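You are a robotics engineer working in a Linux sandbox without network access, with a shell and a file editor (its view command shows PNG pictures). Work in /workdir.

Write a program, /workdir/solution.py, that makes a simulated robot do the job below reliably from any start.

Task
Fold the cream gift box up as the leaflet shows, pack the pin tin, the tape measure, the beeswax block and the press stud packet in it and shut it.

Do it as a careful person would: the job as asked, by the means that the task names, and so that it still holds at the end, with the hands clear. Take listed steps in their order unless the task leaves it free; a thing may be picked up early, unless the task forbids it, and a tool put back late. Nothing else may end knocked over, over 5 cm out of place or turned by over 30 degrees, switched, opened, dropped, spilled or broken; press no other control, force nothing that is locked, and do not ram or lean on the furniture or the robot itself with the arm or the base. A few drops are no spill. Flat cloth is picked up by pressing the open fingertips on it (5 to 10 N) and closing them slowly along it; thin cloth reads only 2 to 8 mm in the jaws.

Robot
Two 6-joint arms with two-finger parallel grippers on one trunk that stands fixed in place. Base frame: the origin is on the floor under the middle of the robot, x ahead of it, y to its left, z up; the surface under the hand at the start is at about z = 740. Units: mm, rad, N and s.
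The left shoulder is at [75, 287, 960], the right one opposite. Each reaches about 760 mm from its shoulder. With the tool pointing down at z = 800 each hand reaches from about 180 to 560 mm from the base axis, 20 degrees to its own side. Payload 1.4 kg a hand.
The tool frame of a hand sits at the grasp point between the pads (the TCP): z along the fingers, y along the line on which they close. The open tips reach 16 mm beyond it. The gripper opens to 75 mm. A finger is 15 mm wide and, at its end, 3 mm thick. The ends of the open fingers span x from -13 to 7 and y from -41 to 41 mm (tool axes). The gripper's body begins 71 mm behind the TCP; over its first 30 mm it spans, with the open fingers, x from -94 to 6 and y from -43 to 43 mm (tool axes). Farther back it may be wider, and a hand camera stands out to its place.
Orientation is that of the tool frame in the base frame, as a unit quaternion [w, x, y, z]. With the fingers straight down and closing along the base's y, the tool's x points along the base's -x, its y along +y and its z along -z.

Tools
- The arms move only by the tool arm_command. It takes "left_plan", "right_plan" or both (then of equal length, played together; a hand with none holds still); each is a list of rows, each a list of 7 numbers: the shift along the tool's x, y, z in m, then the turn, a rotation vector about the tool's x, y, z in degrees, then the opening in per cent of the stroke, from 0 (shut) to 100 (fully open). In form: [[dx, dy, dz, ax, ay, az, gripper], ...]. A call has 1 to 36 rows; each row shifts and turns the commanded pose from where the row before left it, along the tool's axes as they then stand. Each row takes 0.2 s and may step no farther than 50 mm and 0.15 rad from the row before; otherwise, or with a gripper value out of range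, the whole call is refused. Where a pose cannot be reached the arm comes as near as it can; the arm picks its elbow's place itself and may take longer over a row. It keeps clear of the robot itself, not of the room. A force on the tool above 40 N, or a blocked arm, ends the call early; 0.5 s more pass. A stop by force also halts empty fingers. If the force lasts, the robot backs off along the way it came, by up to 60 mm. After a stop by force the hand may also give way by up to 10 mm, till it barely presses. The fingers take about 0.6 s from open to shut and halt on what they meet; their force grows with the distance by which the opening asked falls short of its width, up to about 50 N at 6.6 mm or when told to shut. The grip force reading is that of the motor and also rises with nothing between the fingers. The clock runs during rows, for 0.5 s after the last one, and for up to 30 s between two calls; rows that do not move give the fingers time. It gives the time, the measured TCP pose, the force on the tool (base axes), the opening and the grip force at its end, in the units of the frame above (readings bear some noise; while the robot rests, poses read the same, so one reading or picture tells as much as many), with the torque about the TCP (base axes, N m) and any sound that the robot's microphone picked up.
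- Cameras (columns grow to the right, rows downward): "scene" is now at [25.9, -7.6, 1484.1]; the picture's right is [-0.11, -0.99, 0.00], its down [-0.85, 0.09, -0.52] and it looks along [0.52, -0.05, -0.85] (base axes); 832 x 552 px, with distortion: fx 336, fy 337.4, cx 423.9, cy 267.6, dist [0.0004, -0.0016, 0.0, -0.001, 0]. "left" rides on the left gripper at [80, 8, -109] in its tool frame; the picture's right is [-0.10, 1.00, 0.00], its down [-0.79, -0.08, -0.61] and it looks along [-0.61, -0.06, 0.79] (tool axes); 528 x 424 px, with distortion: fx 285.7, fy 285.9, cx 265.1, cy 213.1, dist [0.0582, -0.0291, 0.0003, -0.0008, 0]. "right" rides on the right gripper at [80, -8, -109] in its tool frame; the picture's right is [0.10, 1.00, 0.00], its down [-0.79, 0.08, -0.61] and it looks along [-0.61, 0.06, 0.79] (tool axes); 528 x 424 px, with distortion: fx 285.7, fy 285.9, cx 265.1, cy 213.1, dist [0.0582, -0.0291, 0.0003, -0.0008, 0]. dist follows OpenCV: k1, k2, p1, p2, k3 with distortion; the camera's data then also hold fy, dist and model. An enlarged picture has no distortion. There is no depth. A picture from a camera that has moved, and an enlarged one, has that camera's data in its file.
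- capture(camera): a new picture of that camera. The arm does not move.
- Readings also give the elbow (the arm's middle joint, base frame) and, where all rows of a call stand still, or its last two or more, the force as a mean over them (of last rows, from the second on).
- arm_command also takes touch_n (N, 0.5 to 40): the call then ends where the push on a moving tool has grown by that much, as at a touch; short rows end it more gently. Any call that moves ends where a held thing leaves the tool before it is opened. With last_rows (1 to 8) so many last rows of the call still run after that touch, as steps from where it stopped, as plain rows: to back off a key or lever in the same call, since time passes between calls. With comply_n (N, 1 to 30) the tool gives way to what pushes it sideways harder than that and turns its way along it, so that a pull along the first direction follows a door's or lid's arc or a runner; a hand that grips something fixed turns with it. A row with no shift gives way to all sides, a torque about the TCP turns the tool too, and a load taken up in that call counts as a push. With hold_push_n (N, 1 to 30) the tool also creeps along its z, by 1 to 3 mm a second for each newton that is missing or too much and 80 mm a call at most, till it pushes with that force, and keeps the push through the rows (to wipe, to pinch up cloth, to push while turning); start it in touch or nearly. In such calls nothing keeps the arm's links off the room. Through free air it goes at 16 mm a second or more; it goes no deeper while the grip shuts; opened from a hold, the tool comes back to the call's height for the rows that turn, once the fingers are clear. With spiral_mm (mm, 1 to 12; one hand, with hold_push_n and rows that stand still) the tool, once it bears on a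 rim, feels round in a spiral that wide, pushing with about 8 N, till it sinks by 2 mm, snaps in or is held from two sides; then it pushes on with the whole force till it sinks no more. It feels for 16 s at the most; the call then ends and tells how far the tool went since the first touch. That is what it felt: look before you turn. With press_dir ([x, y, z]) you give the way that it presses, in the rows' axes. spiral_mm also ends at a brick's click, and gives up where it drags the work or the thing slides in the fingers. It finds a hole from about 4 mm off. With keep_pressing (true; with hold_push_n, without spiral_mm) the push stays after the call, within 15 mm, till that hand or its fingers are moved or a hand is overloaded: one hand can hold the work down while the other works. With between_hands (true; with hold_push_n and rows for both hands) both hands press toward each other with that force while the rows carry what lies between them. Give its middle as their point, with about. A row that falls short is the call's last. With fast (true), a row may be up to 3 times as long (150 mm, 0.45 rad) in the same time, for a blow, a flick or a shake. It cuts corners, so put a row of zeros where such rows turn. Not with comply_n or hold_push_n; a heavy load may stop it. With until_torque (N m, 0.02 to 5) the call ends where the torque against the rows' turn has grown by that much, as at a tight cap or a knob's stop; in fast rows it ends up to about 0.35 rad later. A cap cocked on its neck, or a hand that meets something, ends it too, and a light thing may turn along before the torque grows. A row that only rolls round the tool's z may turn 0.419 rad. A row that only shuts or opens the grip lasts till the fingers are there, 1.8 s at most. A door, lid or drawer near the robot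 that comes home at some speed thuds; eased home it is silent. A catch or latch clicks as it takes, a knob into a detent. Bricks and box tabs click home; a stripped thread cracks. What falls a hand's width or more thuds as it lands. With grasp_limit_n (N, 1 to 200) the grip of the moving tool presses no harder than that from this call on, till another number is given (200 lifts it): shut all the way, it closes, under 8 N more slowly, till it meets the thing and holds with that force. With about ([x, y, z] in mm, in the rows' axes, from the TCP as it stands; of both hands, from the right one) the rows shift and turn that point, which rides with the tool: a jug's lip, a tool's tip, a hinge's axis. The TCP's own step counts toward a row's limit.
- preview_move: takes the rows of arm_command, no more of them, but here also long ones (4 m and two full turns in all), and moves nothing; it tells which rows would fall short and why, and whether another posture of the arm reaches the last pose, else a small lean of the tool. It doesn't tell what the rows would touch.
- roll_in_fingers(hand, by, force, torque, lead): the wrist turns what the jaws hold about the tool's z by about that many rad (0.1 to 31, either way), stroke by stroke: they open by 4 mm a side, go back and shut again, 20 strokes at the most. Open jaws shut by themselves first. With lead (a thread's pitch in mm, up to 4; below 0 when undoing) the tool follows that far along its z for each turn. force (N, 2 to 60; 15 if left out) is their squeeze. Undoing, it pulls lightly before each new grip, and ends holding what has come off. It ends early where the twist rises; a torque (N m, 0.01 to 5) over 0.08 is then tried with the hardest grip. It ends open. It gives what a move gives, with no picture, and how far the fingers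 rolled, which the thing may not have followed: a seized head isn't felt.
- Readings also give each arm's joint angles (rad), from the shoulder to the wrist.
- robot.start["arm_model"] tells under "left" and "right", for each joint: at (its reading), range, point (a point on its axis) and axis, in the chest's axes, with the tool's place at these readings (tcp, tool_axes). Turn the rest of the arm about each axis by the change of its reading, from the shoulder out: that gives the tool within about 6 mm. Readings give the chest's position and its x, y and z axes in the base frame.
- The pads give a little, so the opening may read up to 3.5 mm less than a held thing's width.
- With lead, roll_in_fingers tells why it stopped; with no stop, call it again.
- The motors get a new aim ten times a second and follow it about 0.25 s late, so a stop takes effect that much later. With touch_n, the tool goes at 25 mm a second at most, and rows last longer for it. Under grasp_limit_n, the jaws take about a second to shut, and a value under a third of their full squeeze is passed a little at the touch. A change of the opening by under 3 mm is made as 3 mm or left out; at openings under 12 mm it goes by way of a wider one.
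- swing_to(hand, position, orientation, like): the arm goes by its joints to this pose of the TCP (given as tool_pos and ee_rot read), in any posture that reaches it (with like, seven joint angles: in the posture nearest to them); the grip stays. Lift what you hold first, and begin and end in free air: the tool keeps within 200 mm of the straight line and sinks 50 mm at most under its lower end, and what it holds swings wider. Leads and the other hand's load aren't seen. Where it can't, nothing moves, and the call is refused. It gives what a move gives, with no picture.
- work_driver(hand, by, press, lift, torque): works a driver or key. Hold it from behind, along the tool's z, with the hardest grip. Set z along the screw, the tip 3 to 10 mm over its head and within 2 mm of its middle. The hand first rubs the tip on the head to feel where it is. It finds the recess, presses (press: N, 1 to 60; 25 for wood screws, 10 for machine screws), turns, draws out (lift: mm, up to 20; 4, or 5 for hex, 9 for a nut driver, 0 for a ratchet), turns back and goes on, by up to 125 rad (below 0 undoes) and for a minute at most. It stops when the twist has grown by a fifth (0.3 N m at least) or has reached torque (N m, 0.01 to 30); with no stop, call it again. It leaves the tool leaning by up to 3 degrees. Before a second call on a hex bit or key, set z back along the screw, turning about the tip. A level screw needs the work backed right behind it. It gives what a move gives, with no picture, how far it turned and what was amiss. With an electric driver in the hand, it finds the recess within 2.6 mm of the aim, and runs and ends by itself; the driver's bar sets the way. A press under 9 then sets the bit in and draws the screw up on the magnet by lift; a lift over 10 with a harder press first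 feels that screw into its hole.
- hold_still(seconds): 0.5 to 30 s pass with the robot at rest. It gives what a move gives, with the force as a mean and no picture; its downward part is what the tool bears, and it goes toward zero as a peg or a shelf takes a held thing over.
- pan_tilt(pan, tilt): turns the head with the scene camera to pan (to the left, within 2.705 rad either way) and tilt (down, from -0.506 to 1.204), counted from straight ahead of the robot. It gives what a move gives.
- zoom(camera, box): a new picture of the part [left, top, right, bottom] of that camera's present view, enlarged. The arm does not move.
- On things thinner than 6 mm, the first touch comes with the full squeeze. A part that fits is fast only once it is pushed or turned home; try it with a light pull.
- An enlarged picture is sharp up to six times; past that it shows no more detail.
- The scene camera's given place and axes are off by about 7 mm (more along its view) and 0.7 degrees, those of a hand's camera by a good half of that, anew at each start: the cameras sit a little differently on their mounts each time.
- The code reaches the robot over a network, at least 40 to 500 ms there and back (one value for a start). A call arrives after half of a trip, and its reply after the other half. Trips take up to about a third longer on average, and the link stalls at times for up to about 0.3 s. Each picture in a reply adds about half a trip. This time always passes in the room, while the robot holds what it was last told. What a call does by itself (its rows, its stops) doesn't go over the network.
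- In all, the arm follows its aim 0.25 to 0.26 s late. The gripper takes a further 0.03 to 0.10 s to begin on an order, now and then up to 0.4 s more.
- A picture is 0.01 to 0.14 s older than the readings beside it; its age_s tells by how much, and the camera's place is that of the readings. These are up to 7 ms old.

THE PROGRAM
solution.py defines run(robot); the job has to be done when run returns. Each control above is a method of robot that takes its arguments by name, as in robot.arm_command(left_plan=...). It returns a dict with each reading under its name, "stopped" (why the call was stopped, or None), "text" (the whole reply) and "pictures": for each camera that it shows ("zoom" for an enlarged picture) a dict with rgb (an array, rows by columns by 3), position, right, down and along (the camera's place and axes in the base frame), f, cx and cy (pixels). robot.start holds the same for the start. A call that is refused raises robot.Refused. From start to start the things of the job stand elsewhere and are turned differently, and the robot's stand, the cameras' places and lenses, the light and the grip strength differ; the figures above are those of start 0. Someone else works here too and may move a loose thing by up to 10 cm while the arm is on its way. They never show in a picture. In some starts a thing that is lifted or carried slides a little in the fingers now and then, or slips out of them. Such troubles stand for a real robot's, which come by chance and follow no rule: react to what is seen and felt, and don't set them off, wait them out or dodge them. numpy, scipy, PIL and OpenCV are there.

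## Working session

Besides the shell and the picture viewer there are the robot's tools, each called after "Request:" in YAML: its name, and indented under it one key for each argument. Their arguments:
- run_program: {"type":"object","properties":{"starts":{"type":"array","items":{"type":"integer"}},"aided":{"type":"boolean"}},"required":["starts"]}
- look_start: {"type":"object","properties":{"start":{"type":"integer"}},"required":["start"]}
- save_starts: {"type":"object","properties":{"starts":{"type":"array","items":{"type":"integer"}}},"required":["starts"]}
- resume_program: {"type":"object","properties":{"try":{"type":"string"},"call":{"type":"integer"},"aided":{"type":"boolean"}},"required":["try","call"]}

Start 0 reads:
t: 0.0
left_tool_pos: [256.5, 94.3, 1009.6]
left_ee_rot: [0.003, 0.005, 1.0, -0.002]
left_contact_force: [0.5, 0.5, 0.3]
left_moment: [-0.02, -0.02, -0.05]
left_width: 75.0
left_grasp_force: 0.1
left_joint angles: [0.71, 0.169, 0.0, 1.524, 1.442, 1.573, 0.698]
left_elbow: [108.9, 258.0, 1220.0]
right_tool_pos: [343.4, -242.2, 971.1]
right_ee_rot: [0.002, -0.001, 1.0, 0.004]
right_contact_force: [-0.6, -0.7, -0.3]
right_moment: [-0.01, 0.02, 0.05]
right_width: 75.0
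right_grasp_force: 0.0
right_joint angles: [0.171, 0.225, 0.0, 1.607, 1.304, 1.562, 0.169]
right_elbow: [137.9, -287.0, 1217.1]
chest position: [0.0, -0.1, 960.0]
chest axes: [[1.0, 0.0, 0.0], [0.0, 1.0, 0.0], [0.0, 0.0, 1.0]]
head pan, tilt: [-0.105, 1.025]
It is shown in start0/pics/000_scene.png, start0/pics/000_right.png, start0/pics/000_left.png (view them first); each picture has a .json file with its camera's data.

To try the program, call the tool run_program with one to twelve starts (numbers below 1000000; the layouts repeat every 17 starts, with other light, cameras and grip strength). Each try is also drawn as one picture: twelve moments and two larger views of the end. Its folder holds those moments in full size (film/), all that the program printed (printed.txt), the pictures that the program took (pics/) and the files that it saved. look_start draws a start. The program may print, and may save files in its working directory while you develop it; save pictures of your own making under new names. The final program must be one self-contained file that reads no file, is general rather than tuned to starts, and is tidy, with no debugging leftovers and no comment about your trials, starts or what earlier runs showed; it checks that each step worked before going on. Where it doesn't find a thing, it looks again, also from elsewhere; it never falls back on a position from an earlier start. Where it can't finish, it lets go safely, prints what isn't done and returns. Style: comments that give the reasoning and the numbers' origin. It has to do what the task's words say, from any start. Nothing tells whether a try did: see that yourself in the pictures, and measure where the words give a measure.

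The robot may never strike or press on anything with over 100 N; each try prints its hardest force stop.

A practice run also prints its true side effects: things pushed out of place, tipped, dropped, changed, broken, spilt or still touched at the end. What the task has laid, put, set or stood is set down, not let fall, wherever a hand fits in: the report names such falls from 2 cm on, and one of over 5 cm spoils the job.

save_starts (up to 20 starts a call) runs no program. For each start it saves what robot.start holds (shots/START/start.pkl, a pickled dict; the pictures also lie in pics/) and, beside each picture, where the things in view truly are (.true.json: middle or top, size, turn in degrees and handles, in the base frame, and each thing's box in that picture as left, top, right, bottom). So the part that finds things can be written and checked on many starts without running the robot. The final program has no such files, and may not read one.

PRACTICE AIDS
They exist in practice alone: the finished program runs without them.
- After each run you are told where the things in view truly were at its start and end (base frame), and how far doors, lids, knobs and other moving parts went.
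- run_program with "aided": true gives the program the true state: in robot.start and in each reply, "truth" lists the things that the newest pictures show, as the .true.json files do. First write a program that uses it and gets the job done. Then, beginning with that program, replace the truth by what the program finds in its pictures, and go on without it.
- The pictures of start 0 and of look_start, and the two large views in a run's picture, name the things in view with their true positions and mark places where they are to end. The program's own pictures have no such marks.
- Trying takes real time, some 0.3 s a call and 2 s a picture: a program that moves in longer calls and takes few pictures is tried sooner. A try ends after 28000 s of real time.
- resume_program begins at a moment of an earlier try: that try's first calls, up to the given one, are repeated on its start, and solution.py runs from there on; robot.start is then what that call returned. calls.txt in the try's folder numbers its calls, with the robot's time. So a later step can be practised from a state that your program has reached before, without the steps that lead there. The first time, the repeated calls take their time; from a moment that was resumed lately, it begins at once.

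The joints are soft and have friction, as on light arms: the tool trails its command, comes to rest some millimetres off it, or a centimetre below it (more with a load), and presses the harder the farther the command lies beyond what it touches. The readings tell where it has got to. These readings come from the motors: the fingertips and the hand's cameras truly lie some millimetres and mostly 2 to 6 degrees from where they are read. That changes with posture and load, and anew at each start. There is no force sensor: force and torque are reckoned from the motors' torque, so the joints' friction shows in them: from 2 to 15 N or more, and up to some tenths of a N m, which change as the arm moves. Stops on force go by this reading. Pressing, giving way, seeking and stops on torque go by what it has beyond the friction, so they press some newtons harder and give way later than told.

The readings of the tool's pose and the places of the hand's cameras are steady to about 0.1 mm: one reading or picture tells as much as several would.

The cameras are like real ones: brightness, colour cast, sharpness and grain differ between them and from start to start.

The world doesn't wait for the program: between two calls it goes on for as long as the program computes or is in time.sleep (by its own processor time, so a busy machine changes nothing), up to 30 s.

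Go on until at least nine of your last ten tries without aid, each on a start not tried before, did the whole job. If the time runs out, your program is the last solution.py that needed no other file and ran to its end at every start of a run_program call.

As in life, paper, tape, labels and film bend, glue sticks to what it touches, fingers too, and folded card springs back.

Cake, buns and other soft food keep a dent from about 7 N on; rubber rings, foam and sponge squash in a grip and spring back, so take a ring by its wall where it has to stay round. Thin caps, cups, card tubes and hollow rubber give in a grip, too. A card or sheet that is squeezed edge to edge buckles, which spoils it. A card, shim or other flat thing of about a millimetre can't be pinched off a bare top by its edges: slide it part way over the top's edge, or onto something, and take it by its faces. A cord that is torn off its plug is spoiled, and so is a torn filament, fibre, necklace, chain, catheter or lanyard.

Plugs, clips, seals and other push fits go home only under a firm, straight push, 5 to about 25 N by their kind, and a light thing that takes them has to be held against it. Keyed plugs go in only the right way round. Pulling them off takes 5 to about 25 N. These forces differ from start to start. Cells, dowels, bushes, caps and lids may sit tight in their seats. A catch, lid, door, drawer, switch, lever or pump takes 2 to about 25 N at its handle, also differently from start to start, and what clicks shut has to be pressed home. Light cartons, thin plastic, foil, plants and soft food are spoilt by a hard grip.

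```bash
cd /workdir; ls -laR . | head -50; cat start0/pics/*.json; nproc; free -g; python3 -c "import numpy, scipy, cv2, PIL; print(numpy.__version__, scipy.__version__, cv2.__version__, PIL.__version__)"; pip list 2>/dev/null
```

```text
.:
total 16
drwxr-xr-x  4 agent agent 4096 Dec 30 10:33 .
drwxr-xr-x 22 root  root  4096 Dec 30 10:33 ..
drwxr-xr-x  2 agent agent 4096 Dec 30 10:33 pics
drwxr-xr-x  3 agent agent 4096 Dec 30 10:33 start0

./pics:
total 8
drwxr-xr-x 2 agent agent 4096 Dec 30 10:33 .
drwxr-xr-x 4 agent agent 4096 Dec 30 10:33 ..

./start0:
total 12
drwxr-xr-x 3 agent agent 4096 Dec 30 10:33 .
drwxr-xr-x 4 agent agent 4096 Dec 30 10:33 ..
drwxr-xr-x 2 agent agent 4096 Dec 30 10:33 pics

./start0/pics:
total 1292
drwxr-xr-x 2 agent agent   4096 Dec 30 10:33 .
drwxr-xr-x 3 agent agent   4096 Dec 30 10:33 ..
-rw-r--r-- 1 agent agent    276 Jan  1  1970 000_left.json
-rw-r--r-- 1 agent agent 291288 Jan  1  1970 000_left.png
-rw-r--r-- 1 agent agent    276 Jan  1  1970 000_right.json
-rw-r--r-- 1 agent agent 317105 Jan  1  1970 000_right.png
-rw-r--r-- 1 agent agent    268 Jan  1  1970 000_scene.json
-rw-r--r-- 1 agent agent 685338 Jan  1  1970 000_scene.png
{"position": [175.6, 103.7, 1118.5], "right": [0.1094, 0.994, -0.0013], "down": [0.7816, -0.0852, 0.6179], "along": [0.6141, -0.0687, -0.7862], "f": 285.7, "cx": 265.1, "cy": 213.1, "fy": 285.9, "dist": [0.0582, -0.0291, 0.0003, -0.0008, 0], "model": "radial", "age_s": 0.109}{"position": [263.0, -250.6, 1081.1], "right": [-0.0984, 0.9951, 0.0094], "down": [0.7849, 0.0718, 0.6154], "along": [0.6118, 0.0681, -0.7881], "f": 285.7, "cx": 265.1, "cy": 213.1, "fy": 285.9, "dist": [0.0582, -0.0291, 0.0003, -0.0008, 0], "model": "radial", "age_s": 0.115}{"position": [25.9, -7.6, 1484.1], "right": [-0.1053, -0.9944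, 0.0], "down": [-0.8499, 0.09, -0.5192], "along": [0.5163, -0.0547, -0.8546], "f": 336.0, "cx": 423.9, "cy": 267.6, "fy": 337.4, "dist": [0.0004, -0.0016, 0.0, -0.001, 0], "model": "radial", "age_s": 0.131}2
               total        used        free      shared  buff/cache   available
Mem:               3           0           3           0           0           3
Swap:              0           0           0
2.3.5 1.16.1 4.12.0 12.3.0
```

View /workdir/start0/pics/000_scene.png

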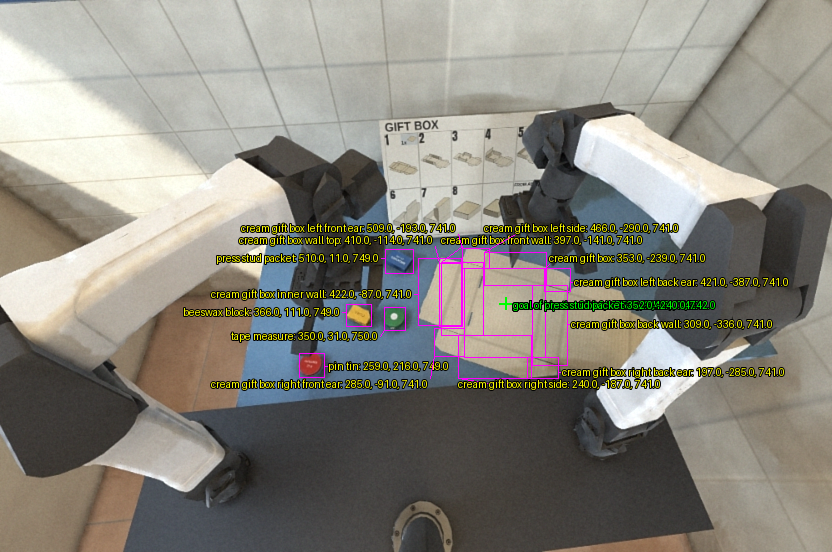

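View /workdir/start0/pics/000_right.png

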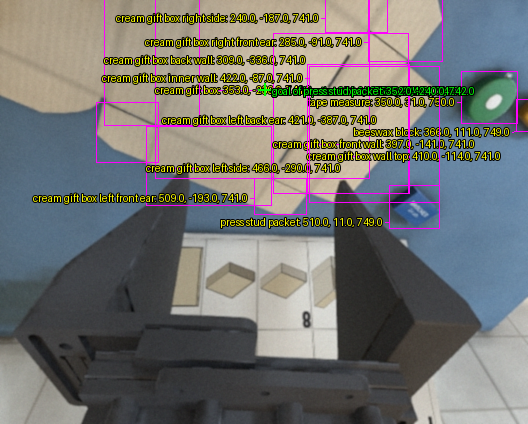

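View /workdir/start0/pics/000_left.png

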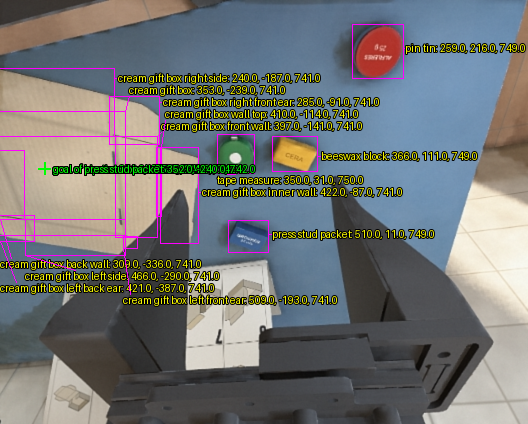

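Request:
save_starts:
  starts: [0,1,2,3,4,5,6,7,8,9,10,11,12,13,14,15,16]

```text
shots/0: start.pkl, pics/000_scene.true.json, pics/000_right.true.json, pics/000_left.true.json
shots/1: start.pkl, pics/000_scene.true.json, pics/000_right.true.json, pics/000_left.true.json
shots/2: start.pkl, pics/000_scene.true.json, pics/000_right.true.json, pics/000_left.true.json
shots/3: start.pkl, pics/000_scene.true.json, pics/000_right.true.json, pics/000_left.true.json
shots/4: start.pkl, pics/000_scene.true.json, pics/000_right.true.json, pics/000_left.true.json
shots/5: start.pkl, pics/000_scene.true.json, pics/000_right.true.json, pics/000_left.true.json
shots/6: start.pkl, pics/000_scene.true.json, pics/000_right.true.json, pics/000_left.true.json
shots/7: start.pkl, pics/000_scene.true.json, pics/000_right.true.json, pics/000_left.true.json
shots/8: start.pkl, pics/000_scene.true.json, pics/000_right.true.json, pics/000_left.true.json
shots/9: start.pkl, pics/000_scene.true.json, pics/000_right.true.json, pics/000_left.true.json
shots/10: start.pkl, pics/000_scene.true.json, pics/000_right.true.json, pics/000_left.true.json
shots/11: start.pkl, pics/000_scene.true.json, pics/000_right.true.json, pics/000_left.true.json
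shots/12: start.pkl, pics/000_scene.true.json, pics/000_right.true.json, pics/000_left.true.json
shots/13: start.pkl, pics/000_scene.true.json, pics/000_right.true.json, pics/000_left.true.json
shots/14: start.pkl, pics/000_scene.true.json, pics/000_right.true.json, pics/000_left.true.json
shots/15: start.pkl, pics/000_scene.true.json, pics/000_right.true.json, pics/000_left.true.json
shots/16: start.pkl, pics/000_scene.true.json, pics/000_right.true.json, pics/000_left.true.json
```

```bash
cd /workdir; ls -R shots/0; cat shots/0/pics/000_scene.true.json; echo; python3 -c "
import pickle
s=pickle.load(open('shots/0/start.pkl','rb'))
for k,v in s.items():
    if k=='pictures':
        for c,p in v.items(): print(c,{kk:(vv if kk!='rgb' else vv.shape) for kk,vv in p.items()})
    else: print(k,repr(v))
"
```

```text
shots/0:
pics
start.pkl

shots/0/pics:
000_left.json
000_left.png
000_left.true.json
000_right.json
000_right.png
000_right.true.json
000_scene.json
000_scene.png
000_scene.true.json
{"time_s": 0.0, "things": [{"name": "cream gift box", "centre": [353.0, -239.0, 741.0], "size": [192.0, 159.0, 2.0], "yaw": 156.0, "tilt": 0, "foot_top_z": [740.0, 742.0], "box": [464, 268, 545, 357]}, {"name": "pin tin", "centre": [259.0, 216.0, 749.0], "size": [48.0, 48.0, 19.0], "yaw": -103.0, "tilt": 0, "foot_top_z": [740.0, 759.0], "box": [299, 353, 324, 377]}, {"name": "cream gift box inside", "top": [352.0, -240.0, 742.0], "size": [166.0, 126.0], "yaw": 156.0}, {"name": "tape measure", "centre": [350.0, 31.0, 750.0], "size": [54.0, 50.0, 19.0], "yaw": 169.0, "tilt": 0, "foot_top_z": [740.0, 759.0], "box": [384, 307, 405, 330]}, {"name": "beeswax block", "centre": [366.0, 111.0, 749.0], "size": [55.0, 34.0, 18.0], "yaw": 59.0, "tilt": 0, "foot_top_z": [740.0, 758.0], "box":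 [346, 304, 371, 326]}, {"name": "press stud packet", "centre": [510.0, 11.0, 749.0], "size": [60.0, 40.0, 18.0], "yaw": 54.0, "tilt": 0, "foot_top_z": [740.0, 758.0], "box": [385, 249, 413, 273]}, {"name": "cream gift box back wall", "centre": [309.0, -336.0, 741.0], "moves": "turns", "axis": [-0.91, 0.41, 0.0], "pivot": [320.0, -311.0, 741.0], "now": -0.0, "shut_open": [90.0, 0.0], "box": [532, 285, 567, 365]}, {"name": "cream gift box front wall", "centre": [397.0, -141.0, 741.0], "moves": "turns", "axis": [0.91, -0.41, 0.0], "pivot": [386.0, -166.0, 741.0], "now": -0.0, "shut_open": [90.0, 0.0], "box": [441, 262, 483, 335]}, {"name": "cream gift box right side", "centre": [240.0, -187.0, 741.0], "moves": "turns", "axis": [0.41, 0.91, 0.0], "pivot": [266.0, -199.0, 741.0], "now": -0.0, "shut_open": [90.0, 0.0], "box": [458, 335, 531, 378]}, {"name": "cream gift box left side", "centre": [466.0, -290.0, 741.0], "moves": "turns", "axis": [-0.41, -0.91, 0.0], "pivot": [440.0, -278.0, 741.0], "now": -0.0, "shut_open": [90.0, 0.0], "box": [484, 252, 546, 285]}, {"name": "cream gift box wall top", "centre": [410.0, -114.0, 741.0], "moves": "turns", "axis": [0.91, -0.41, 0.0], "pivot": [409.0, -116.0, 741.0], "now": -0.0, "shut_open": [90.0, 0.0], "box": [439, 263, 462, 326]}, {"name": "cream gift box right back ear", "centre": [197.0, -285.0, 741.0], "handles": [[191.0, -307.0, 741.0]], "moves": "turns", "axis": [-0.91, 0.41, 0.0], "pivot": [208.0, -258.0, 741.0], "now": 0.0, "shut_open": [90.0, 0.0], "box": [527, 357, 558, 378]}, {"name": "cream gift box right front ear", "centre": [285.0, -91.0, 741.0], "handles": [[298.0, -72.0, 741.0]], "moves": "turns", "axis": [0.91, -0.41, 0.0], "pivot": [272.0, -117.0, 741.0], "now": -0.0, "shut_open": [90.0, 0.0], "box": [434, 328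, 464, 356]}, {"name": "cream gift box left back ear", "centre": [421.0, -387.0, 741.0], "handles": [[402.0, -403.0, 741.0]], "moves": "turns", "axis": [-0.91, 0.41, 0.0], "pivot": [434.0, -360.0, 741.0], "now": 0.0, "shut_open": [90.0, 0.0], "box": [544, 268, 570, 291]}, {"name": "cream gift box left front ear", "centre": [509.0, -193.0, 741.0], "handles": [[508.0, -167.0, 741.0]], "moves": "turns", "axis": [0.91, -0.41, 0.0], "pivot": [498.0, -220.0, 741.0], "now": -0.0, "shut_open": [90.0, 0.0], "box": [462, 248, 489, 268]}, {"name": "cream gift box inner wall", "centre": [422.0, -87.0, 741.0], "handles": [[430.0, -69.0, 741.0]], "moves": "turns", "axis": [0.91, -0.41, 0.0], "pivot": [411.0, -112.0, 741.0], "now": -0.0, "shut_open": [90.0, 0.0], "box": [418, 258, 461, 325]}]}
stopped None
text 't: 0.0\nleft_tool_pos: [256.5, 94.3, 1009.6]\nleft_ee_rot: [0.003, 0.005, 1.0, -0.002]\nleft_contact_force: [0.5, 0.5, 0.3]\nleft_moment: [-0.02, -0.02, -0.05]\nleft_width: 75.0\nleft_grasp_force: 0.1\nleft_joint angles: [0.71, 0.169, 0.0, 1.524, 1.442, 1.573, 0.698]\nleft_elbow: [108.9, 258.0, 1220.0]\nright_tool_pos: [343.4, -242.2, 971.1]\nright_ee_rot: [0.002, -0.001, 1.0, 0.004]\nright_contact_force: [-0.6, -0.7, -0.3]\nright_moment: [-0.01, 0.02, 0.05]\nright_width: 75.0\nright_grasp_force: 0.0\nright_joint angles: [0.171, 0.225, 0.0, 1.607, 1.304, 1.562, 0.169]\nright_elbow: [137.9, -287.0, 1217.1]\nchest position: [0.0, -0.1, 960.0]\nchest axes: [[1.0, 0.0, 0.0], [0.0, 1.0, 0.0], [0.0, 0.0, 1.0]]\nhead pan, tilt: [-0.105, 1.025]'
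t 0.0
left_tool_pos [256.5, 94.3, 1009.6]
left_ee_rot [0.003, 0.005, 1.0, -0.002]
left_contact_force [0.5, 0.5, 0.3]
left_moment [-0.02, -0.02, -0.05]
left_width 75.0
left_grasp_force 0.1
left_joint angles [0.71, 0.169, 0.0, 1.524, 1.442, 1.573, 0.698]
left_elbow [108.9, 258.0, 1220.0]
right_tool_pos [343.4, -242.2, 971.1]
right_ee_rot [0.002, -0.001, 1.0, 0.004]
right_contact_force [-0.6, -0.7, -0.3]
right_moment [-0.01, 0.02, 0.05]
right_width 75.0
right_grasp_force 0.0
right_joint angles [0.171, 0.225, 0.0, 1.607, 1.304, 1.562, 0.169]
right_elbow [137.9, -287.0, 1217.1]
chest position [0.0, -0.1, 960.0]
chest axes [[1.0, 0.0, 0.0], [0.0, 1.0, 0.0], [0.0, 0.0, 1.0]]
head pan, tilt [-0.105, 1.025]
scene {'position': array([  25.9,   -7.6, 1484.1]), 'right': array([-0.1053, -0.9944,  0.    ]), 'down': array([-0.8499,  0.09  , -0.5192]), 'along': array([ 0.5163, -0.0547, -0.8546]), 'f': 336.0, 'cx': 423.9, 'cy': 267.6, 'fy': 337.4, 'dist': array([ 0.0004, -0.0016,  0.    , -0.001 ,  0.    ]), 'model': 'radial', 'age_s': 0.131, 'rgb': (552, 832, 3)}
right {'position': array([ 263. , -250.6, 1081.1]), 'right': array([-0.0984,  0.9951,  0.0094]), 'down': array([0.7849, 0.0718, 0.6154]), 'along': array([ 0.6118,  0.0681, -0.7881]), 'f': 285.7, 'cx': 265.1, 'cy': 213.1, 'fy': 285.9, 'dist': array([ 0.0582, -0.0291,  0.0003, -0.0008,  0.    ]), 'model': 'radial', 'age_s': 0.115, 'rgb': (424, 528, 3)}
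left {'position': array([ 175.6,  103.7, 1118.5]), 'right': array([ 0.1094,  0.994 , -0.0013]), 'down': array([ 0.7816, -0.0852,  0.6179]), 'along': array([ 0.6141, -0.0687, -0.7862]), 'f': 285.7, 'cx': 265.1, 'cy': 213.1, 'fy': 285.9, 'dist': array([ 0.0582, -0.0291,  0.0003, -0.0008,  0.    ]), 'model': 'radial', 'age_s': 0.109, 'rgb': (424, 528, 3)}
arm_model {'left': {'at': [0.70948, 0.16912, 0.0, 1.52297, 1.44217, 1.57324, 0.69831], 'range': [[-2.58309, 3.01942], [-1.53589, 2.05949], [0.0, 0.0], [0.03491, 3.05433], [-1.53589, 1.53589], [0.03491, 3.10669], [-2.05949, 2.05949]], 'point': [[60.0, 300.0, -40.9], [75.2, 287.0, 0.0], [75.2, 287.0, 0.0], [108.9, 258.0, 260.2], [298.9, 94.8, 290.1], [329.3, 68.8, 216.4], [299.6, 94.4, 180.8]], 'axis': [[0.0, 0.0, -1.0], [0.6515, 0.7587, 0.0], [0.0, 0.0, 0.0], [0.6515, 0.7587, 0.0], [0.6515, 0.7587, 0.0], [0.7586, -0.6515, 0.0072], [-0.0071, 0.0028, 1.0]], 'slides': [False, False, False, False, False, False, False], 'tcp': [256.5, 94.5, 49.5], 'tool_axes': [[-0.9999, 0.0113, -0.0071], [0.0113, 0.9999, -0.0027], [0.0071, -0.0028, -1.0]]}, 'right': {'at': [0.17087, 0.22585, 0.0, 1.60797, 1.30289, 1.56242, 0.1693], 'range': [[-2.58309, 3.01942], [-1.53589, 2.05949], [0.0, 0.0], [0.03491, 3.05433], [-1.53589, 1.53589], [0.03491, 3.10669], [-2.05949, 2.05949]], 'point': [[60.0, -300.0, -40.9], [79.7, -296.6, 0.0], [79.7, -296.6, 0.0], [138.0, -286.5, 257.3], [386.5, -243.6, 251.6], [425.7, -236.9, 177.7], [386.9, -243.3, 142.3]], 'axis': [[0.0, 0.0, 1.0], [-0.1701, 0.9854, 0.0], [0.0, 0.0, 0.0], [-0.1701, 0.9854, 0.0], [-0.1701, 0.9854, 0.0], [-0.9854, -0.1701, -0.0049], [0.0034, 0.0091, -1.0]], 'slides': [False, False, False, False, False, False, False], 'tcp': [343.4, -242.2, 11.1], 'tool_axes': [[-1.0, -0.0016, -0.0034], [-0.0017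, 1.0, 0.0091], [0.0034, 0.0091, -1.0]]}}
```

```bash
cd /workdir; python3 -c "
import json
for s in range(17):
    d=json.load(open(f'shots/{s}/pics/000_scene.true.json'))
    print(s)
    for t in d['things']:
        if 'moves' in t and 'front wall' not in t['name']: continue
        print('   ',t['name'],t.get('centre',t.get('top')),t.get('size'),t.get('yaw'), t.get('pivot',''))
"
python3 -c "
from PIL import Image
ims=[Image.open(f'/workdir/shots/{s}/pics/000_scene.png').crop((200,80,700,420)) for s in range(17)]
W=Image.new('RGB',(2000,340*3))
for i in range(12): W.paste(ims[i],((i%4)*500,(i//4)*340))
W.save('/workdir/m1.png')
W=Image.new('RGB',(1500,340*2))
for i in range(5): W.paste(ims[12+i],((i%3)*500,(i//3)*340))
W.save('/workdir/m2.png')
"
```

```text
0
    cream gift box [353.0, -239.0, 741.0] [192.0, 159.0, 2.0] 156.0 
    pin tin [259.0, 216.0, 749.0] [48.0, 48.0, 19.0] -103.0 
    cream gift box inside [352.0, -240.0, 742.0] [166.0, 126.0] 156.0 
    tape measure [350.0, 31.0, 750.0] [54.0, 50.0, 19.0] 169.0 
    beeswax block [366.0, 111.0, 749.0] [55.0, 34.0, 18.0] 59.0 
    press stud packet [510.0, 11.0, 749.0] [60.0, 40.0, 18.0] 54.0 
    cream gift box front wall [397.0, -141.0, 741.0] None None [386.0, -166.0, 741.0]
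1
    cream gift box [390.0, -72.0, 741.0] [192.0, 159.0, 2.0] -171.0 
    pin tin [363.0, 257.0, 749.0] [48.0, 48.0, 19.0] -130.0 
    cream gift box inside [390.0, -73.0, 742.0] [166.0, 126.0] -171.0 
    tape measure [277.0, 201.0, 750.0] [54.0, 50.0, 19.0] 71.0 
    beeswax block [636.0, 234.0, 749.0] [55.0, 34.0, 18.0] 78.0 
    press stud packet [453.0, 190.0, 749.0] [60.0, 40.0, 18.0] 133.0 
    cream gift box front wall [373.0, 34.0, 741.0] None None [377.0, 7.0, 741.0]
2
    cream gift box [373.0, -191.0, 741.0] [192.0, 159.0, 2.0] 143.0 
    pin tin [315.0, 43.0, 749.0] [48.0, 48.0, 19.0] 147.0 
    cream gift box inside [372.0, -192.0, 742.0] [166.0, 126.0] 143.0 
    tape measure [368.0, 205.0, 750.0] [54.0, 50.0, 19.0] 140.0 
    beeswax block [280.0, 205.0, 749.0] [55.0, 34.0, 18.0] 14.0 
    press stud packet [487.0, 67.0, 749.0] [60.0, 40.0, 18.0] -156.0 
    cream gift box front wall [438.0, -105.0, 741.0] None None [421.0, -127.0, 741.0]
3
    cream gift box [480.0, -363.0, 741.0] [192.0, 159.0, 2.0] 164.0 
    pin tin [583.0, -54.0, 749.0] [48.0, 48.0, 19.0] -148.0 
    cream gift box inside [479.0, -365.0, 742.0] [166.0, 126.0] 164.0 
    tape measure [390.0, -37.0, 750.0] [54.0, 50.0, 19.0] -142.0 
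    beeswax block [491.0, 38.0, 749.0] [55.0, 34.0, 18.0] -112.0 
    press stud packet [460.0, 127.0, 749.0] [60.0, 40.0, 18.0] -161.0 
    cream gift box front wall [509.0, -260.0, 741.0] None None [502.0, -287.0, 741.0]
4
    cream gift box [430.0, -228.0, 741.0] [192.0, 159.0, 2.0] 151.0 
    pin tin [330.0, 142.0, 749.0] [48.0, 48.0, 19.0] -143.0 
    cream gift box inside [430.0, -229.0, 742.0] [166.0, 126.0] 151.0 
    tape measure [538.0, 242.0, 750.0] [54.0, 50.0, 19.0] 146.0 
    beeswax block [278.0, -45.0, 749.0] [55.0, 34.0, 18.0] -81.0 
    press stud packet [559.0, 126.0, 749.0] [60.0, 40.0, 18.0] 48.0 
    cream gift box front wall [483.0, -135.0, 741.0] None None [469.0, -159.0, 741.0]
5
    cream gift box [445.0, -65.0, 741.0] [192.0, 159.0, 2.0] -149.0 
    pin tin [432.0, 326.0, 749.0] [48.0, 48.0, 19.0] -66.0 
    cream gift box inside [445.0, -66.0, 742.0] [166.0, 126.0] -149.0 
    tape measure [463.0, 213.0, 750.0] [54.0, 50.0, 19.0] 137.0 
    beeswax block [606.0, 110.0, 749.0] [55.0, 34.0, 18.0] -81.0 
    press stud packet [605.0, 329.0, 749.0] [60.0, 40.0, 18.0] -118.0 
    cream gift box front wall [389.0, 27.0, 741.0] None None [403.0, 3.0, 741.0]
6
    cream gift box [395.0, -215.0, 741.0] [192.0, 159.0, 2.0] 170.0 
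    pin tin [324.0, 118.0, 749.0] [48.0, 48.0, 19.0] -179.0 
    cream gift box inside [395.0, -217.0, 742.0] [166.0, 126.0] 170.0 
    tape measure [354.0, 267.0, 750.0] [54.0, 50.0, 19.0] -70.0 
    beeswax block [441.0, 165.0, 749.0] [55.0, 34.0, 18.0] 21.0 
    press stud packet [475.0, 287.0, 749.0] [60.0, 40.0, 18.0] -163.0 
    cream gift box front wall [413.0, -110.0, 741.0] None None [409.0, -137.0, 741.0]
7
    cream gift box [467.0, -157.0, 741.0] [192.0, 159.0, 2.0] -171.0 
    pin tin [629.0, 119.0, 749.0] [48.0, 48.0, 19.0] 33.0 
    cream gift box inside [467.0, -158.0, 742.0] [166.0, 126.0] -171.0 
    tape measure [406.0, 159.0, 750.0] [54.0, 50.0, 19.0] 128.0 
    beeswax block [521.0, 103.0, 749.0] [55.0, 34.0, 18.0] 46.0 
    press stud packet [519.0, 200.0, 749.0] [60.0, 40.0, 18.0] 127.0 
    cream gift box front wall [450.0, -51.0, 741.0] None None [455.0, -78.0, 741.0]
8
    cream gift box [407.0, -252.0, 741.0] [192.0, 159.0, 2.0] 166.0 
    pin tin [579.0, -42.0, 749.0] [48.0, 48.0, 19.0] -148.0 
    cream gift box inside [406.0, -253.0, 742.0] [166.0, 126.0] 166.0 
    tape measure [575.0, 141.0, 750.0] [54.0, 50.0, 19.0] 59.0 
    beeswax block [300.0, 233.0, 749.0] [55.0, 34.0, 18.0] -117.0 
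    press stud packet [430.0, 175.0, 749.0] [60.0, 40.0, 18.0] -170.0 
    cream gift box front wall [433.0, -148.0, 741.0] None None [426.0, -175.0, 741.0]
9
    cream gift box [302.0, -260.0, 741.0] [192.0, 159.0, 2.0] -165.0 
    pin tin [296.0, 147.0, 749.0] [48.0, 48.0, 19.0] 36.0 
    cream gift box inside [302.0, -262.0, 742.0] [166.0, 126.0] -165.0 
    tape measure [318.0, 39.0, 750.0] [54.0, 50.0, 19.0] -122.0 
    beeswax block [437.0, -2.0, 749.0] [55.0, 34.0, 18.0] 118.0 
    press stud packet [450.0, 81.0, 749.0] [60.0, 40.0, 18.0] -1.0 
    cream gift box front wall [274.0, -157.0, 741.0] None None [281.0, -183.0, 741.0]
10
    cream gift box [388.0, -258.0, 741.0] [192.0, 159.0, 2.0] -147.0 
    pin tin [347.0, 172.0, 749.0] [48.0, 48.0, 19.0] -99.0 
    cream gift box inside [389.0, -259.0, 742.0] [166.0, 126.0] -147.0 
    tape measure [507.0, -4.0, 750.0] [54.0, 50.0, 19.0] 0.0 
    beeswax block [315.0, 39.0, 749.0] [55.0, 34.0, 18.0] 129.0 
    press stud packet [492.0, 139.0, 749.0] [60.0, 40.0, 18.0] 110.0 
    cream gift box front wall [330.0, -168.0, 741.0] None None [345.0, -191.0, 741.0]
11
    cream gift box [472.0, -11.0, 741.0] [192.0, 159.0, 2.0] -164.0 
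    pin tin [345.0, 363.0, 749.0] [48.0, 48.0, 19.0] -165.0 
    cream gift box inside [472.0, -12.0, 742.0] [166.0, 126.0] -164.0 
    tape measure [533.0, 329.0, 750.0] [54.0, 50.0, 19.0] -32.0 
    beeswax block [611.0, 355.0, 749.0] [55.0, 34.0, 18.0] 113.0 
    press stud packet [615.0, 272.0, 749.0] [60.0, 40.0, 18.0] -83.0 
    cream gift box front wall [442.0, 92.0, 741.0] None None [449.0, 66.0, 741.0]
12
    cream gift box [444.0, -202.0, 741.0] [192.0, 159.0, 2.0] -177.0 
    pin tin [348.0, 62.0, 749.0] [48.0, 48.0, 19.0] 178.0 
    cream gift box inside [444.0, -203.0, 742.0] [166.0, 126.0] -177.0 
    tape measure [510.0, 22.0, 750.0] [54.0, 50.0, 19.0] 82.0 
    beeswax block [268.0, 118.0, 749.0] [55.0, 34.0, 18.0] -98.0 
    press stud packet [431.0, 98.0, 749.0] [60.0, 40.0, 18.0] -67.0 
    cream gift box front wall [438.0, -95.0, 741.0] None None [440.0, -122.0, 741.0]
13
    cream gift box [393.0, -185.0, 741.0] [192.0, 159.0, 2.0] 171.0 
    pin tin [352.0, 210.0, 749.0] [48.0, 48.0, 19.0] 10.0 
    cream gift box inside [393.0, -187.0, 742.0] [166.0, 126.0] 171.0 
    tape measure [271.0, 197.0, 750.0] [54.0, 50.0, 19.0] -109.0 
    beeswax block [340.0, 76.0, 749.0] [55.0, 34.0, 18.0] 177.0 
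    press stud packet [488.0, 65.0, 749.0] [60.0, 40.0, 18.0] 63.0 
    cream gift box front wall [410.0, -80.0, 741.0] None None [406.0, -107.0, 741.0]
14
    cream gift box [483.0, -303.0, 741.0] [192.0, 159.0, 2.0] 168.0 
    pin tin [528.0, 36.0, 749.0] [48.0, 48.0, 19.0] 21.0 
    cream gift box inside [483.0, -304.0, 742.0] [166.0, 126.0] 168.0 
    tape measure [499.0, 123.0, 750.0] [54.0, 50.0, 19.0] -104.0 
    beeswax block [403.0, 155.0, 749.0] [55.0, 34.0, 18.0] 100.0 
    press stud packet [610.0, 56.0, 749.0] [60.0, 40.0, 18.0] 31.0 
    cream gift box front wall [506.0, -198.0, 741.0] None None [500.0, -225.0, 741.0]
15
    cream gift box [478.0, -244.0, 741.0] [192.0, 159.0, 2.0] 168.0 
    pin tin [545.0, 70.0, 749.0] [48.0, 48.0, 19.0] 156.0 
    cream gift box inside [478.0, -246.0, 742.0] [166.0, 126.0] 168.0 
    tape measure [388.0, 189.0, 750.0] [54.0, 50.0, 19.0] 121.0 
    beeswax block [343.0, 13.0, 749.0] [55.0, 34.0, 18.0] 147.0 
    press stud packet [629.0, 165.0, 749.0] [60.0, 40.0, 18.0] 149.0 
    cream gift box front wall [500.0, -139.0, 741.0] None None [495.0, -166.0, 741.0]
16
    cream gift box [507.0, -151.0, 741.0] [192.0, 159.0, 2.0] 166.0 
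    pin tin [397.0, 346.0, 749.0] [48.0, 48.0, 19.0] 56.0 
    cream gift box inside [507.0, -152.0, 742.0] [166.0, 126.0] 166.0 
    tape measure [413.0, 259.0, 750.0] [54.0, 50.0, 19.0] 92.0 
    beeswax block [515.0, 148.0, 749.0] [55.0, 34.0, 18.0] 62.0 
    press stud packet [418.0, 163.0, 749.0] [60.0, 40.0, 18.0] -55.0 
    cream gift box front wall [534.0, -47.0, 741.0] None None [527.0, -74.0, 741.0]
```

View /workdir/m1.png

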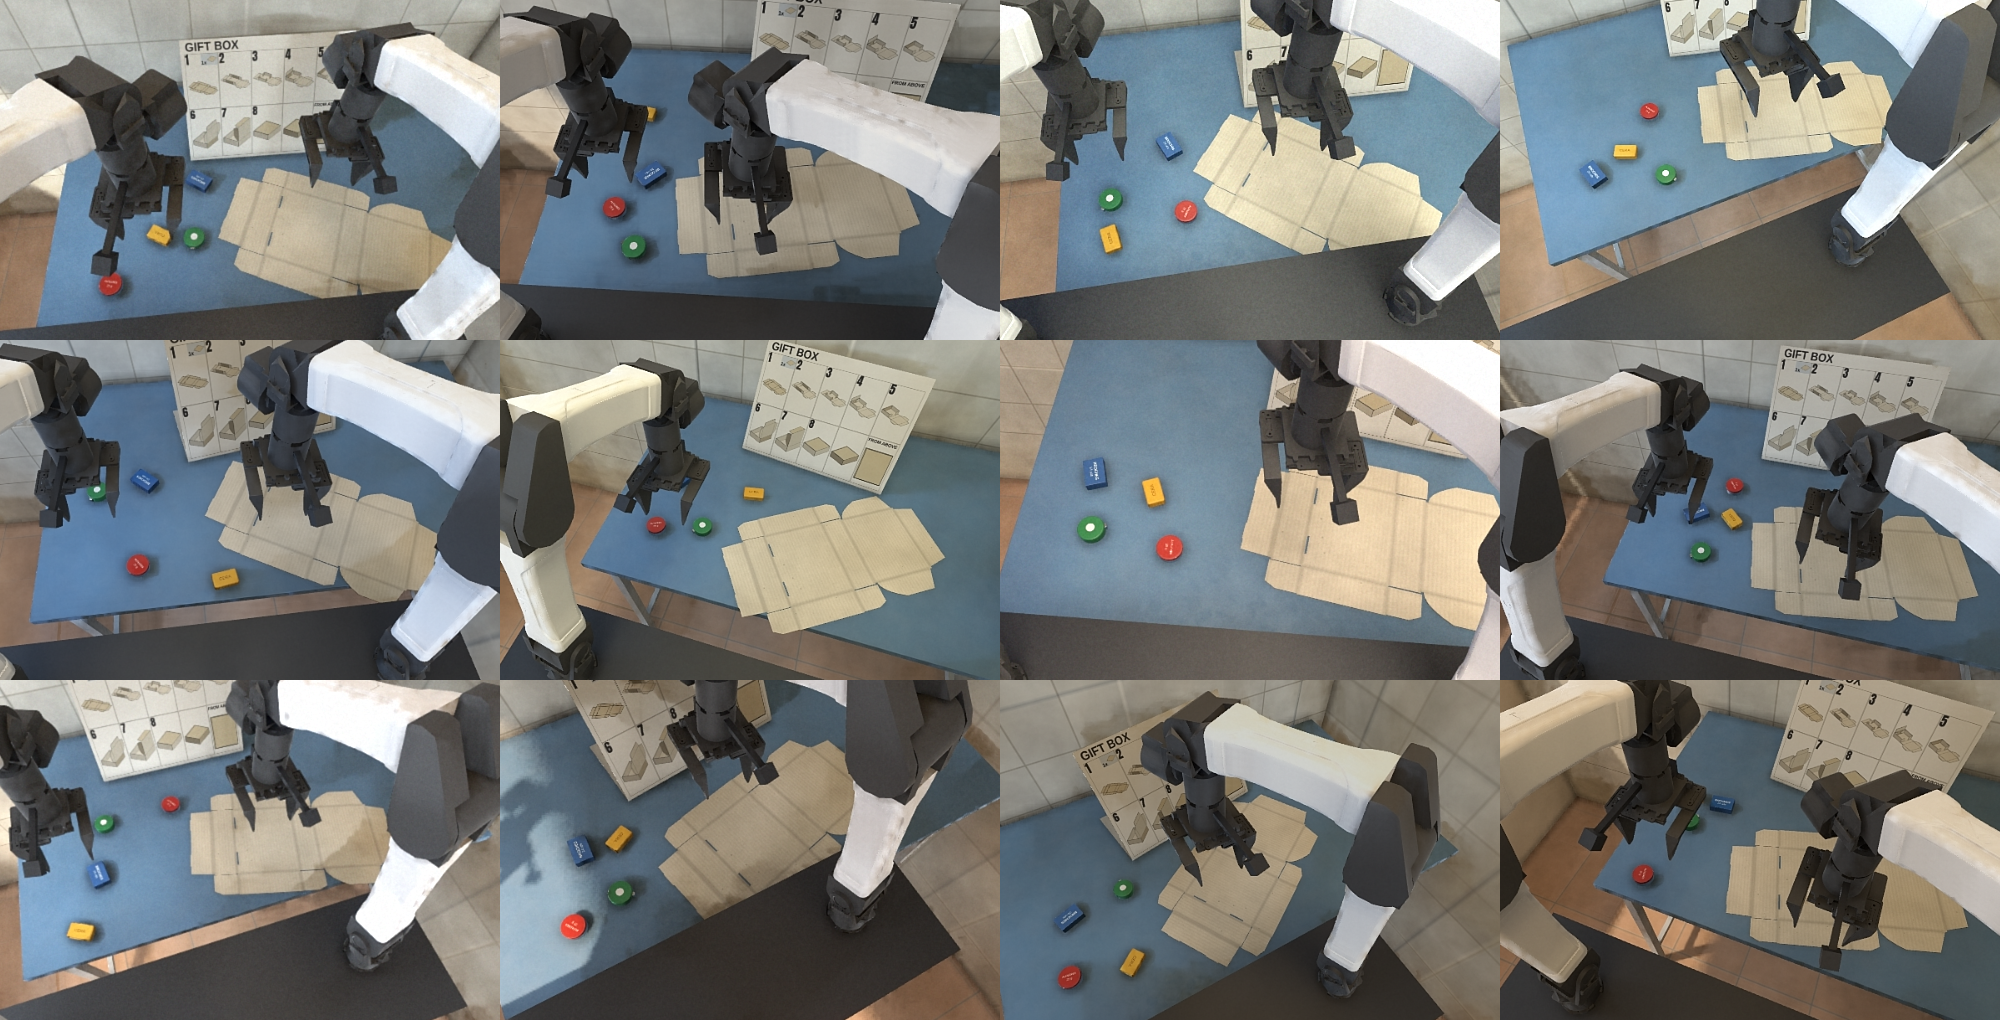

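```bash
cd /workdir; cat > solution.py <<'EOF'
import numpy as np
from PIL import Image
def run(robot):
    print([m for m in dir(robot) if not m.startswith('_')])
    print(robot.start.get('truth'))
    r = robot.arm_command(right_plan=[[0.0,-0.04,-0.01,0,0,0,100]]*6, left_plan=[[0.0,0.02,-0.01,0,0,0,100]]*6)
    print(r['text']); print(r.keys())
    r = robot.capture(camera='scene')
    print(r['text'])
    print(r.get('truth'))
    for box in ([430,70,650,240],[440,85,560,165],[530,100,650,180],[430,140,550,220],[510,160,630,240],[410,220,660,390]):
        r = robot.zoom(camera='scene', box=box)
        print(r['text'], r['pictures']['zoom']['rgb'].shape, {k:v for k,v in r['pictures']['zoom'].items() if k!='rgb'})
EOF
```

```text
(no output)
```

Request:
run_program:
  starts: [5]
  aided: true

```text
start 5: the program ran to its end; ended at 5 s after 8 calls; force stops 0; side effects: none; picture: runs/002_start5/film.png
truly, at the start (base frame, mm): cream gift box middle [445.0, -65.0, 741.0], turned -149.0 degrees; pin tin middle [432.0, 326.0, 749.0], turned -66.0 degrees; cream gift box inside top [445.0, -66.0, 742.0], turned -149.0 degrees; tape measure middle [463.0, 213.0, 750.0], turned 137.0 degrees; beeswax block middle [606.0, 110.0, 749.0], turned -81.0 degrees; press stud packet middle [605.0, 329.0, 749.0], turned -118.0 degrees; cream gift box right lid wing middle [459.0, -307.0, 741.0], turned to 0.0 degrees (shut 90.0, open 0.0); cream gift box inner wall middle [358.0, 78.0, 741.0], turned to -0.0 degrees (shut 90.0, open 0.0); cream gift box wall top middle [373.0, 53.0, 741.0], turned to -0.0 degrees (shut 90.0, open 0.0); cream gift box left front ear middle [494.0, 91.0, 741.0], turned to -0.0 degrees (shut 90.0, open 0.0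); cream gift box front wall middle [389.0, 27.0, 741.0], turned to -0.0 degrees (shut 90.0, open 0.0); cream gift box right back ear middle [395.0, -220.0, 741.0], turned to 0.0 degrees (shut 90.0, open 0.0); cream gift box lid flap middle [606.0, -329.0, 741.0], turned to -0.0 degrees (shut 90.0, open 0.0); cream gift box lid middle [554.0, -245.0, 741.0], turned to 0.0 degrees (shut 90.0, open 0.0); cream gift box right front ear middle [284.0, -38.0, 741.0], turned to -0.0 degrees (shut 90.0, open 0.0); cream gift box back wall middle [500.0, -156.0, 741.0], turned to -0.0 degrees (shut 90.0, open 0.0)
truly, at the end (base frame, mm): cream gift box middle [445.0, -65.0, 741.0], turned -149.0 degrees; pin tin middle [432.0, 326.0, 749.0], turned -66.0 degrees; cream gift box inside top [445.0, -66.0, 742.0], turned -149.0 degrees; tape measure middle [463.0, 213.0, 750.0], turned 137.0 degrees; beeswax block middle [606.0, 110.0, 749.0], turned -81.0 degrees; press stud packet middle [605.0, 329.0, 749.0], turned -118.0 degrees; cream gift box inner wall middle [358.0, 78.0, 741.0], turned to -0.0 degrees (shut 90.0, open 0.0); cream gift box wall top middle [373.0, 53.0, 741.0], turned to -0.0 degrees (shut 90.0, open 0.0); cream gift box left front ear middle [494.0, 91.0, 741.0], turned to -0.0 degrees (shut 90.0, open 0.0); cream gift box right lid wing middle [459.0, -307.0, 741.0], turned to 0.0 degrees (shut 90.0, open 0.0); cream gift box front wall middle [389.0, 27.0, 741.0], turned to -0.0 degrees (shut 90.0, open 0.0); cream gift box lid flap middle [606.0, -329.0, 741.0], turned to -0.0 degrees (shut 90.0, open 0.0); cream gift box right back ear middle [395.0, -220.0, 741.0], turned to 0.0 degrees (shut 90.0, open 0.0); cream gift box right front ear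 middle [284.0, -38.0, 741.0], turned to -0.0 degrees (shut 90.0, open 0.0); cream gift box left side middle [550.0, 0.0, 741.0], turned to 0.0 degrees (shut 90.0, open 0.0); cream gift box lid middle [554.0, -245.0, 741.0], turned to 0.0 degrees (shut 90.0, open 0.0)
truly, parts that move: cream gift box right lid wing turns from 90 (shut) to 0 (open) degrees: 0 at the start, 0 to 0 on the way, 0 at the end; cream gift box inner wall turns from 90 (shut) to 0 (open) degrees: -0 at the start, -0 to -0 on the way, -0 at the end; cream gift box wall top turns from 90 (shut) to 0 (open) degrees: -0 at the start, -0 to -0 on the way, -0 at the end; cream gift box left front ear turns from 90 (shut) to 0 (open) degrees: -0 at the start, -0 to -0 on the way, -0 at the end; cream gift box front wall turns from 90 (shut) to 0 (open) degrees: -0 at the start, -0 to -0 on the way, -0 at the end; cream gift box right back ear turns from 90 (shut) to 0 (open) degrees: 0 at the start, 0 to 0 on the way, 0 at the end; cream gift box lid flap turns from 90 (shut) to 0 (open) degrees: -0 at the start, -0 to -0 on the way, -0 at the end; cream gift box lid turns from 90 (shut) to 0 (open) degrees: 0 at the start, 0 to 0 on the way, 0 at the end
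 741.0]], 'moves': 'turns', 'axis': [-0.85, -0.52, 0.0], 'pivot': [379.0, -195.0, 741.0], 'now': 0.0, 'shut_open': [90.0, 0.0]}, {'name': 'cream gift box right front ear', 'centre': [284.0, -38.0, 741.0], 'handles': [[276.0, -16.0, 741.0]], 'moves': 'turns', 'axis': [0.85, 0.52, 0.0], 'pivot': [298.0, -63.0, 741.0], 'now': -0.0, 'shut_open': [90.0, 0.0]}, {'name': 'cream gift box left side', 'centre': [550.0, 0.0, 741.0], 'moves': 'turns', 'axis': [0.52, -0.85, 0.0], 'pivot': [527.0, -15.0, 741.0], 'now': 0.0, 'shut_open': [90.0, 0.0]}, {'name': 'cream gift box lid', 'centre': [554.0, -245.0, 741.0], 'moves': 'turns', 'axis': [-0.85, -0.52, 0.0], 'pivot': [515.0, -180.0, 741.0], 'now': 0.0, 'shut_open': [90.0, 0.0]}]
3.24 times; it has an f, cx and cy of its own (550, 832, 3) {'position': array([  25.1,   20.9, 1485.8]), 'right': array([ 0.2818, -0.9595,  0.    ]), 'down': array([-0.8078, -0.2373, -0.5396]), 'along': array([ 0.5177,  0.1521, -0.8419]), 'f': 1102.6, 'cx': 38.1, 'cy': 639.6, 'age_s': 0.026}
6.89 times; it has an f, cx and cy of its own (550, 832, 3) {'position': array([  25.1,   20.9, 1485.8]), 'right': array([ 0.2818, -0.9595,  0.    ]), 'down': array([-0.8078, -0.2373, -0.5396]), 'along': array([ 0.5177,  0.1521, -0.8419]), 'f': 2342.0, 'cx': -109.8, 'cy': 1254.1, 'age_s': 0.023}
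6.89 times; it has an f, cx and cy of its own (550, 832, 3) {'position': array([  25.1,   20.9, 1485.8]), 'right': array([ 0.2818, -0.9595,  0.    ]), 'down': array([-0.8078, -0.2373, -0.5396]), 'along': array([ 0.5177,  0.1521, -0.8419]), 'f': 2342.0, 'cx': -731.5, 'cy': 1151.8, 'age_s': 0.036}
6.90 times; it has an f, cx and cy of its own (550, 832, 3) {'position': array([  25.1,   20.9, 1485.8]), 'right': array([ 0.2818, -0.9595,  0.    ]), 'down': array([-0.8078, -0.2373, -0.5396]), 'along': array([ 0.5177,  0.1521, -0.8419]), 'f': 2344.5, 'cx': -40.7, 'cy': 876.9, 'age_s': 0.035}
6.90 times; it has an f, cx and cy of its own (550, 832, 3) {'position': array([  25.1,   20.9, 1485.8]), 'right': array([ 0.2818, -0.9595,  0.    ]), 'down': array([-0.8078, -0.2373, -0.5396]), 'along': array([ 0.5177,  0.1521, -0.8419]), 'f': 2344.5, 'cx': -594.0, 'cy': 740.1, 'age_s': 0.042}
3.25 times; it has an f, cx and cy of its own (550, 832, 3) {'position': array([  25.1,   20.9, 1485.8]), 'right': array([ 0.2818, -0.9595,  0.    ]), 'down': array([-0.8078, -0.2373, -0.5396]), 'along': array([ 0.5177,  0.1521, -0.8419]), 'f': 1103.6, 'cx': 54.1, 'cy': 154.0, 'age_s': 0.031}
```

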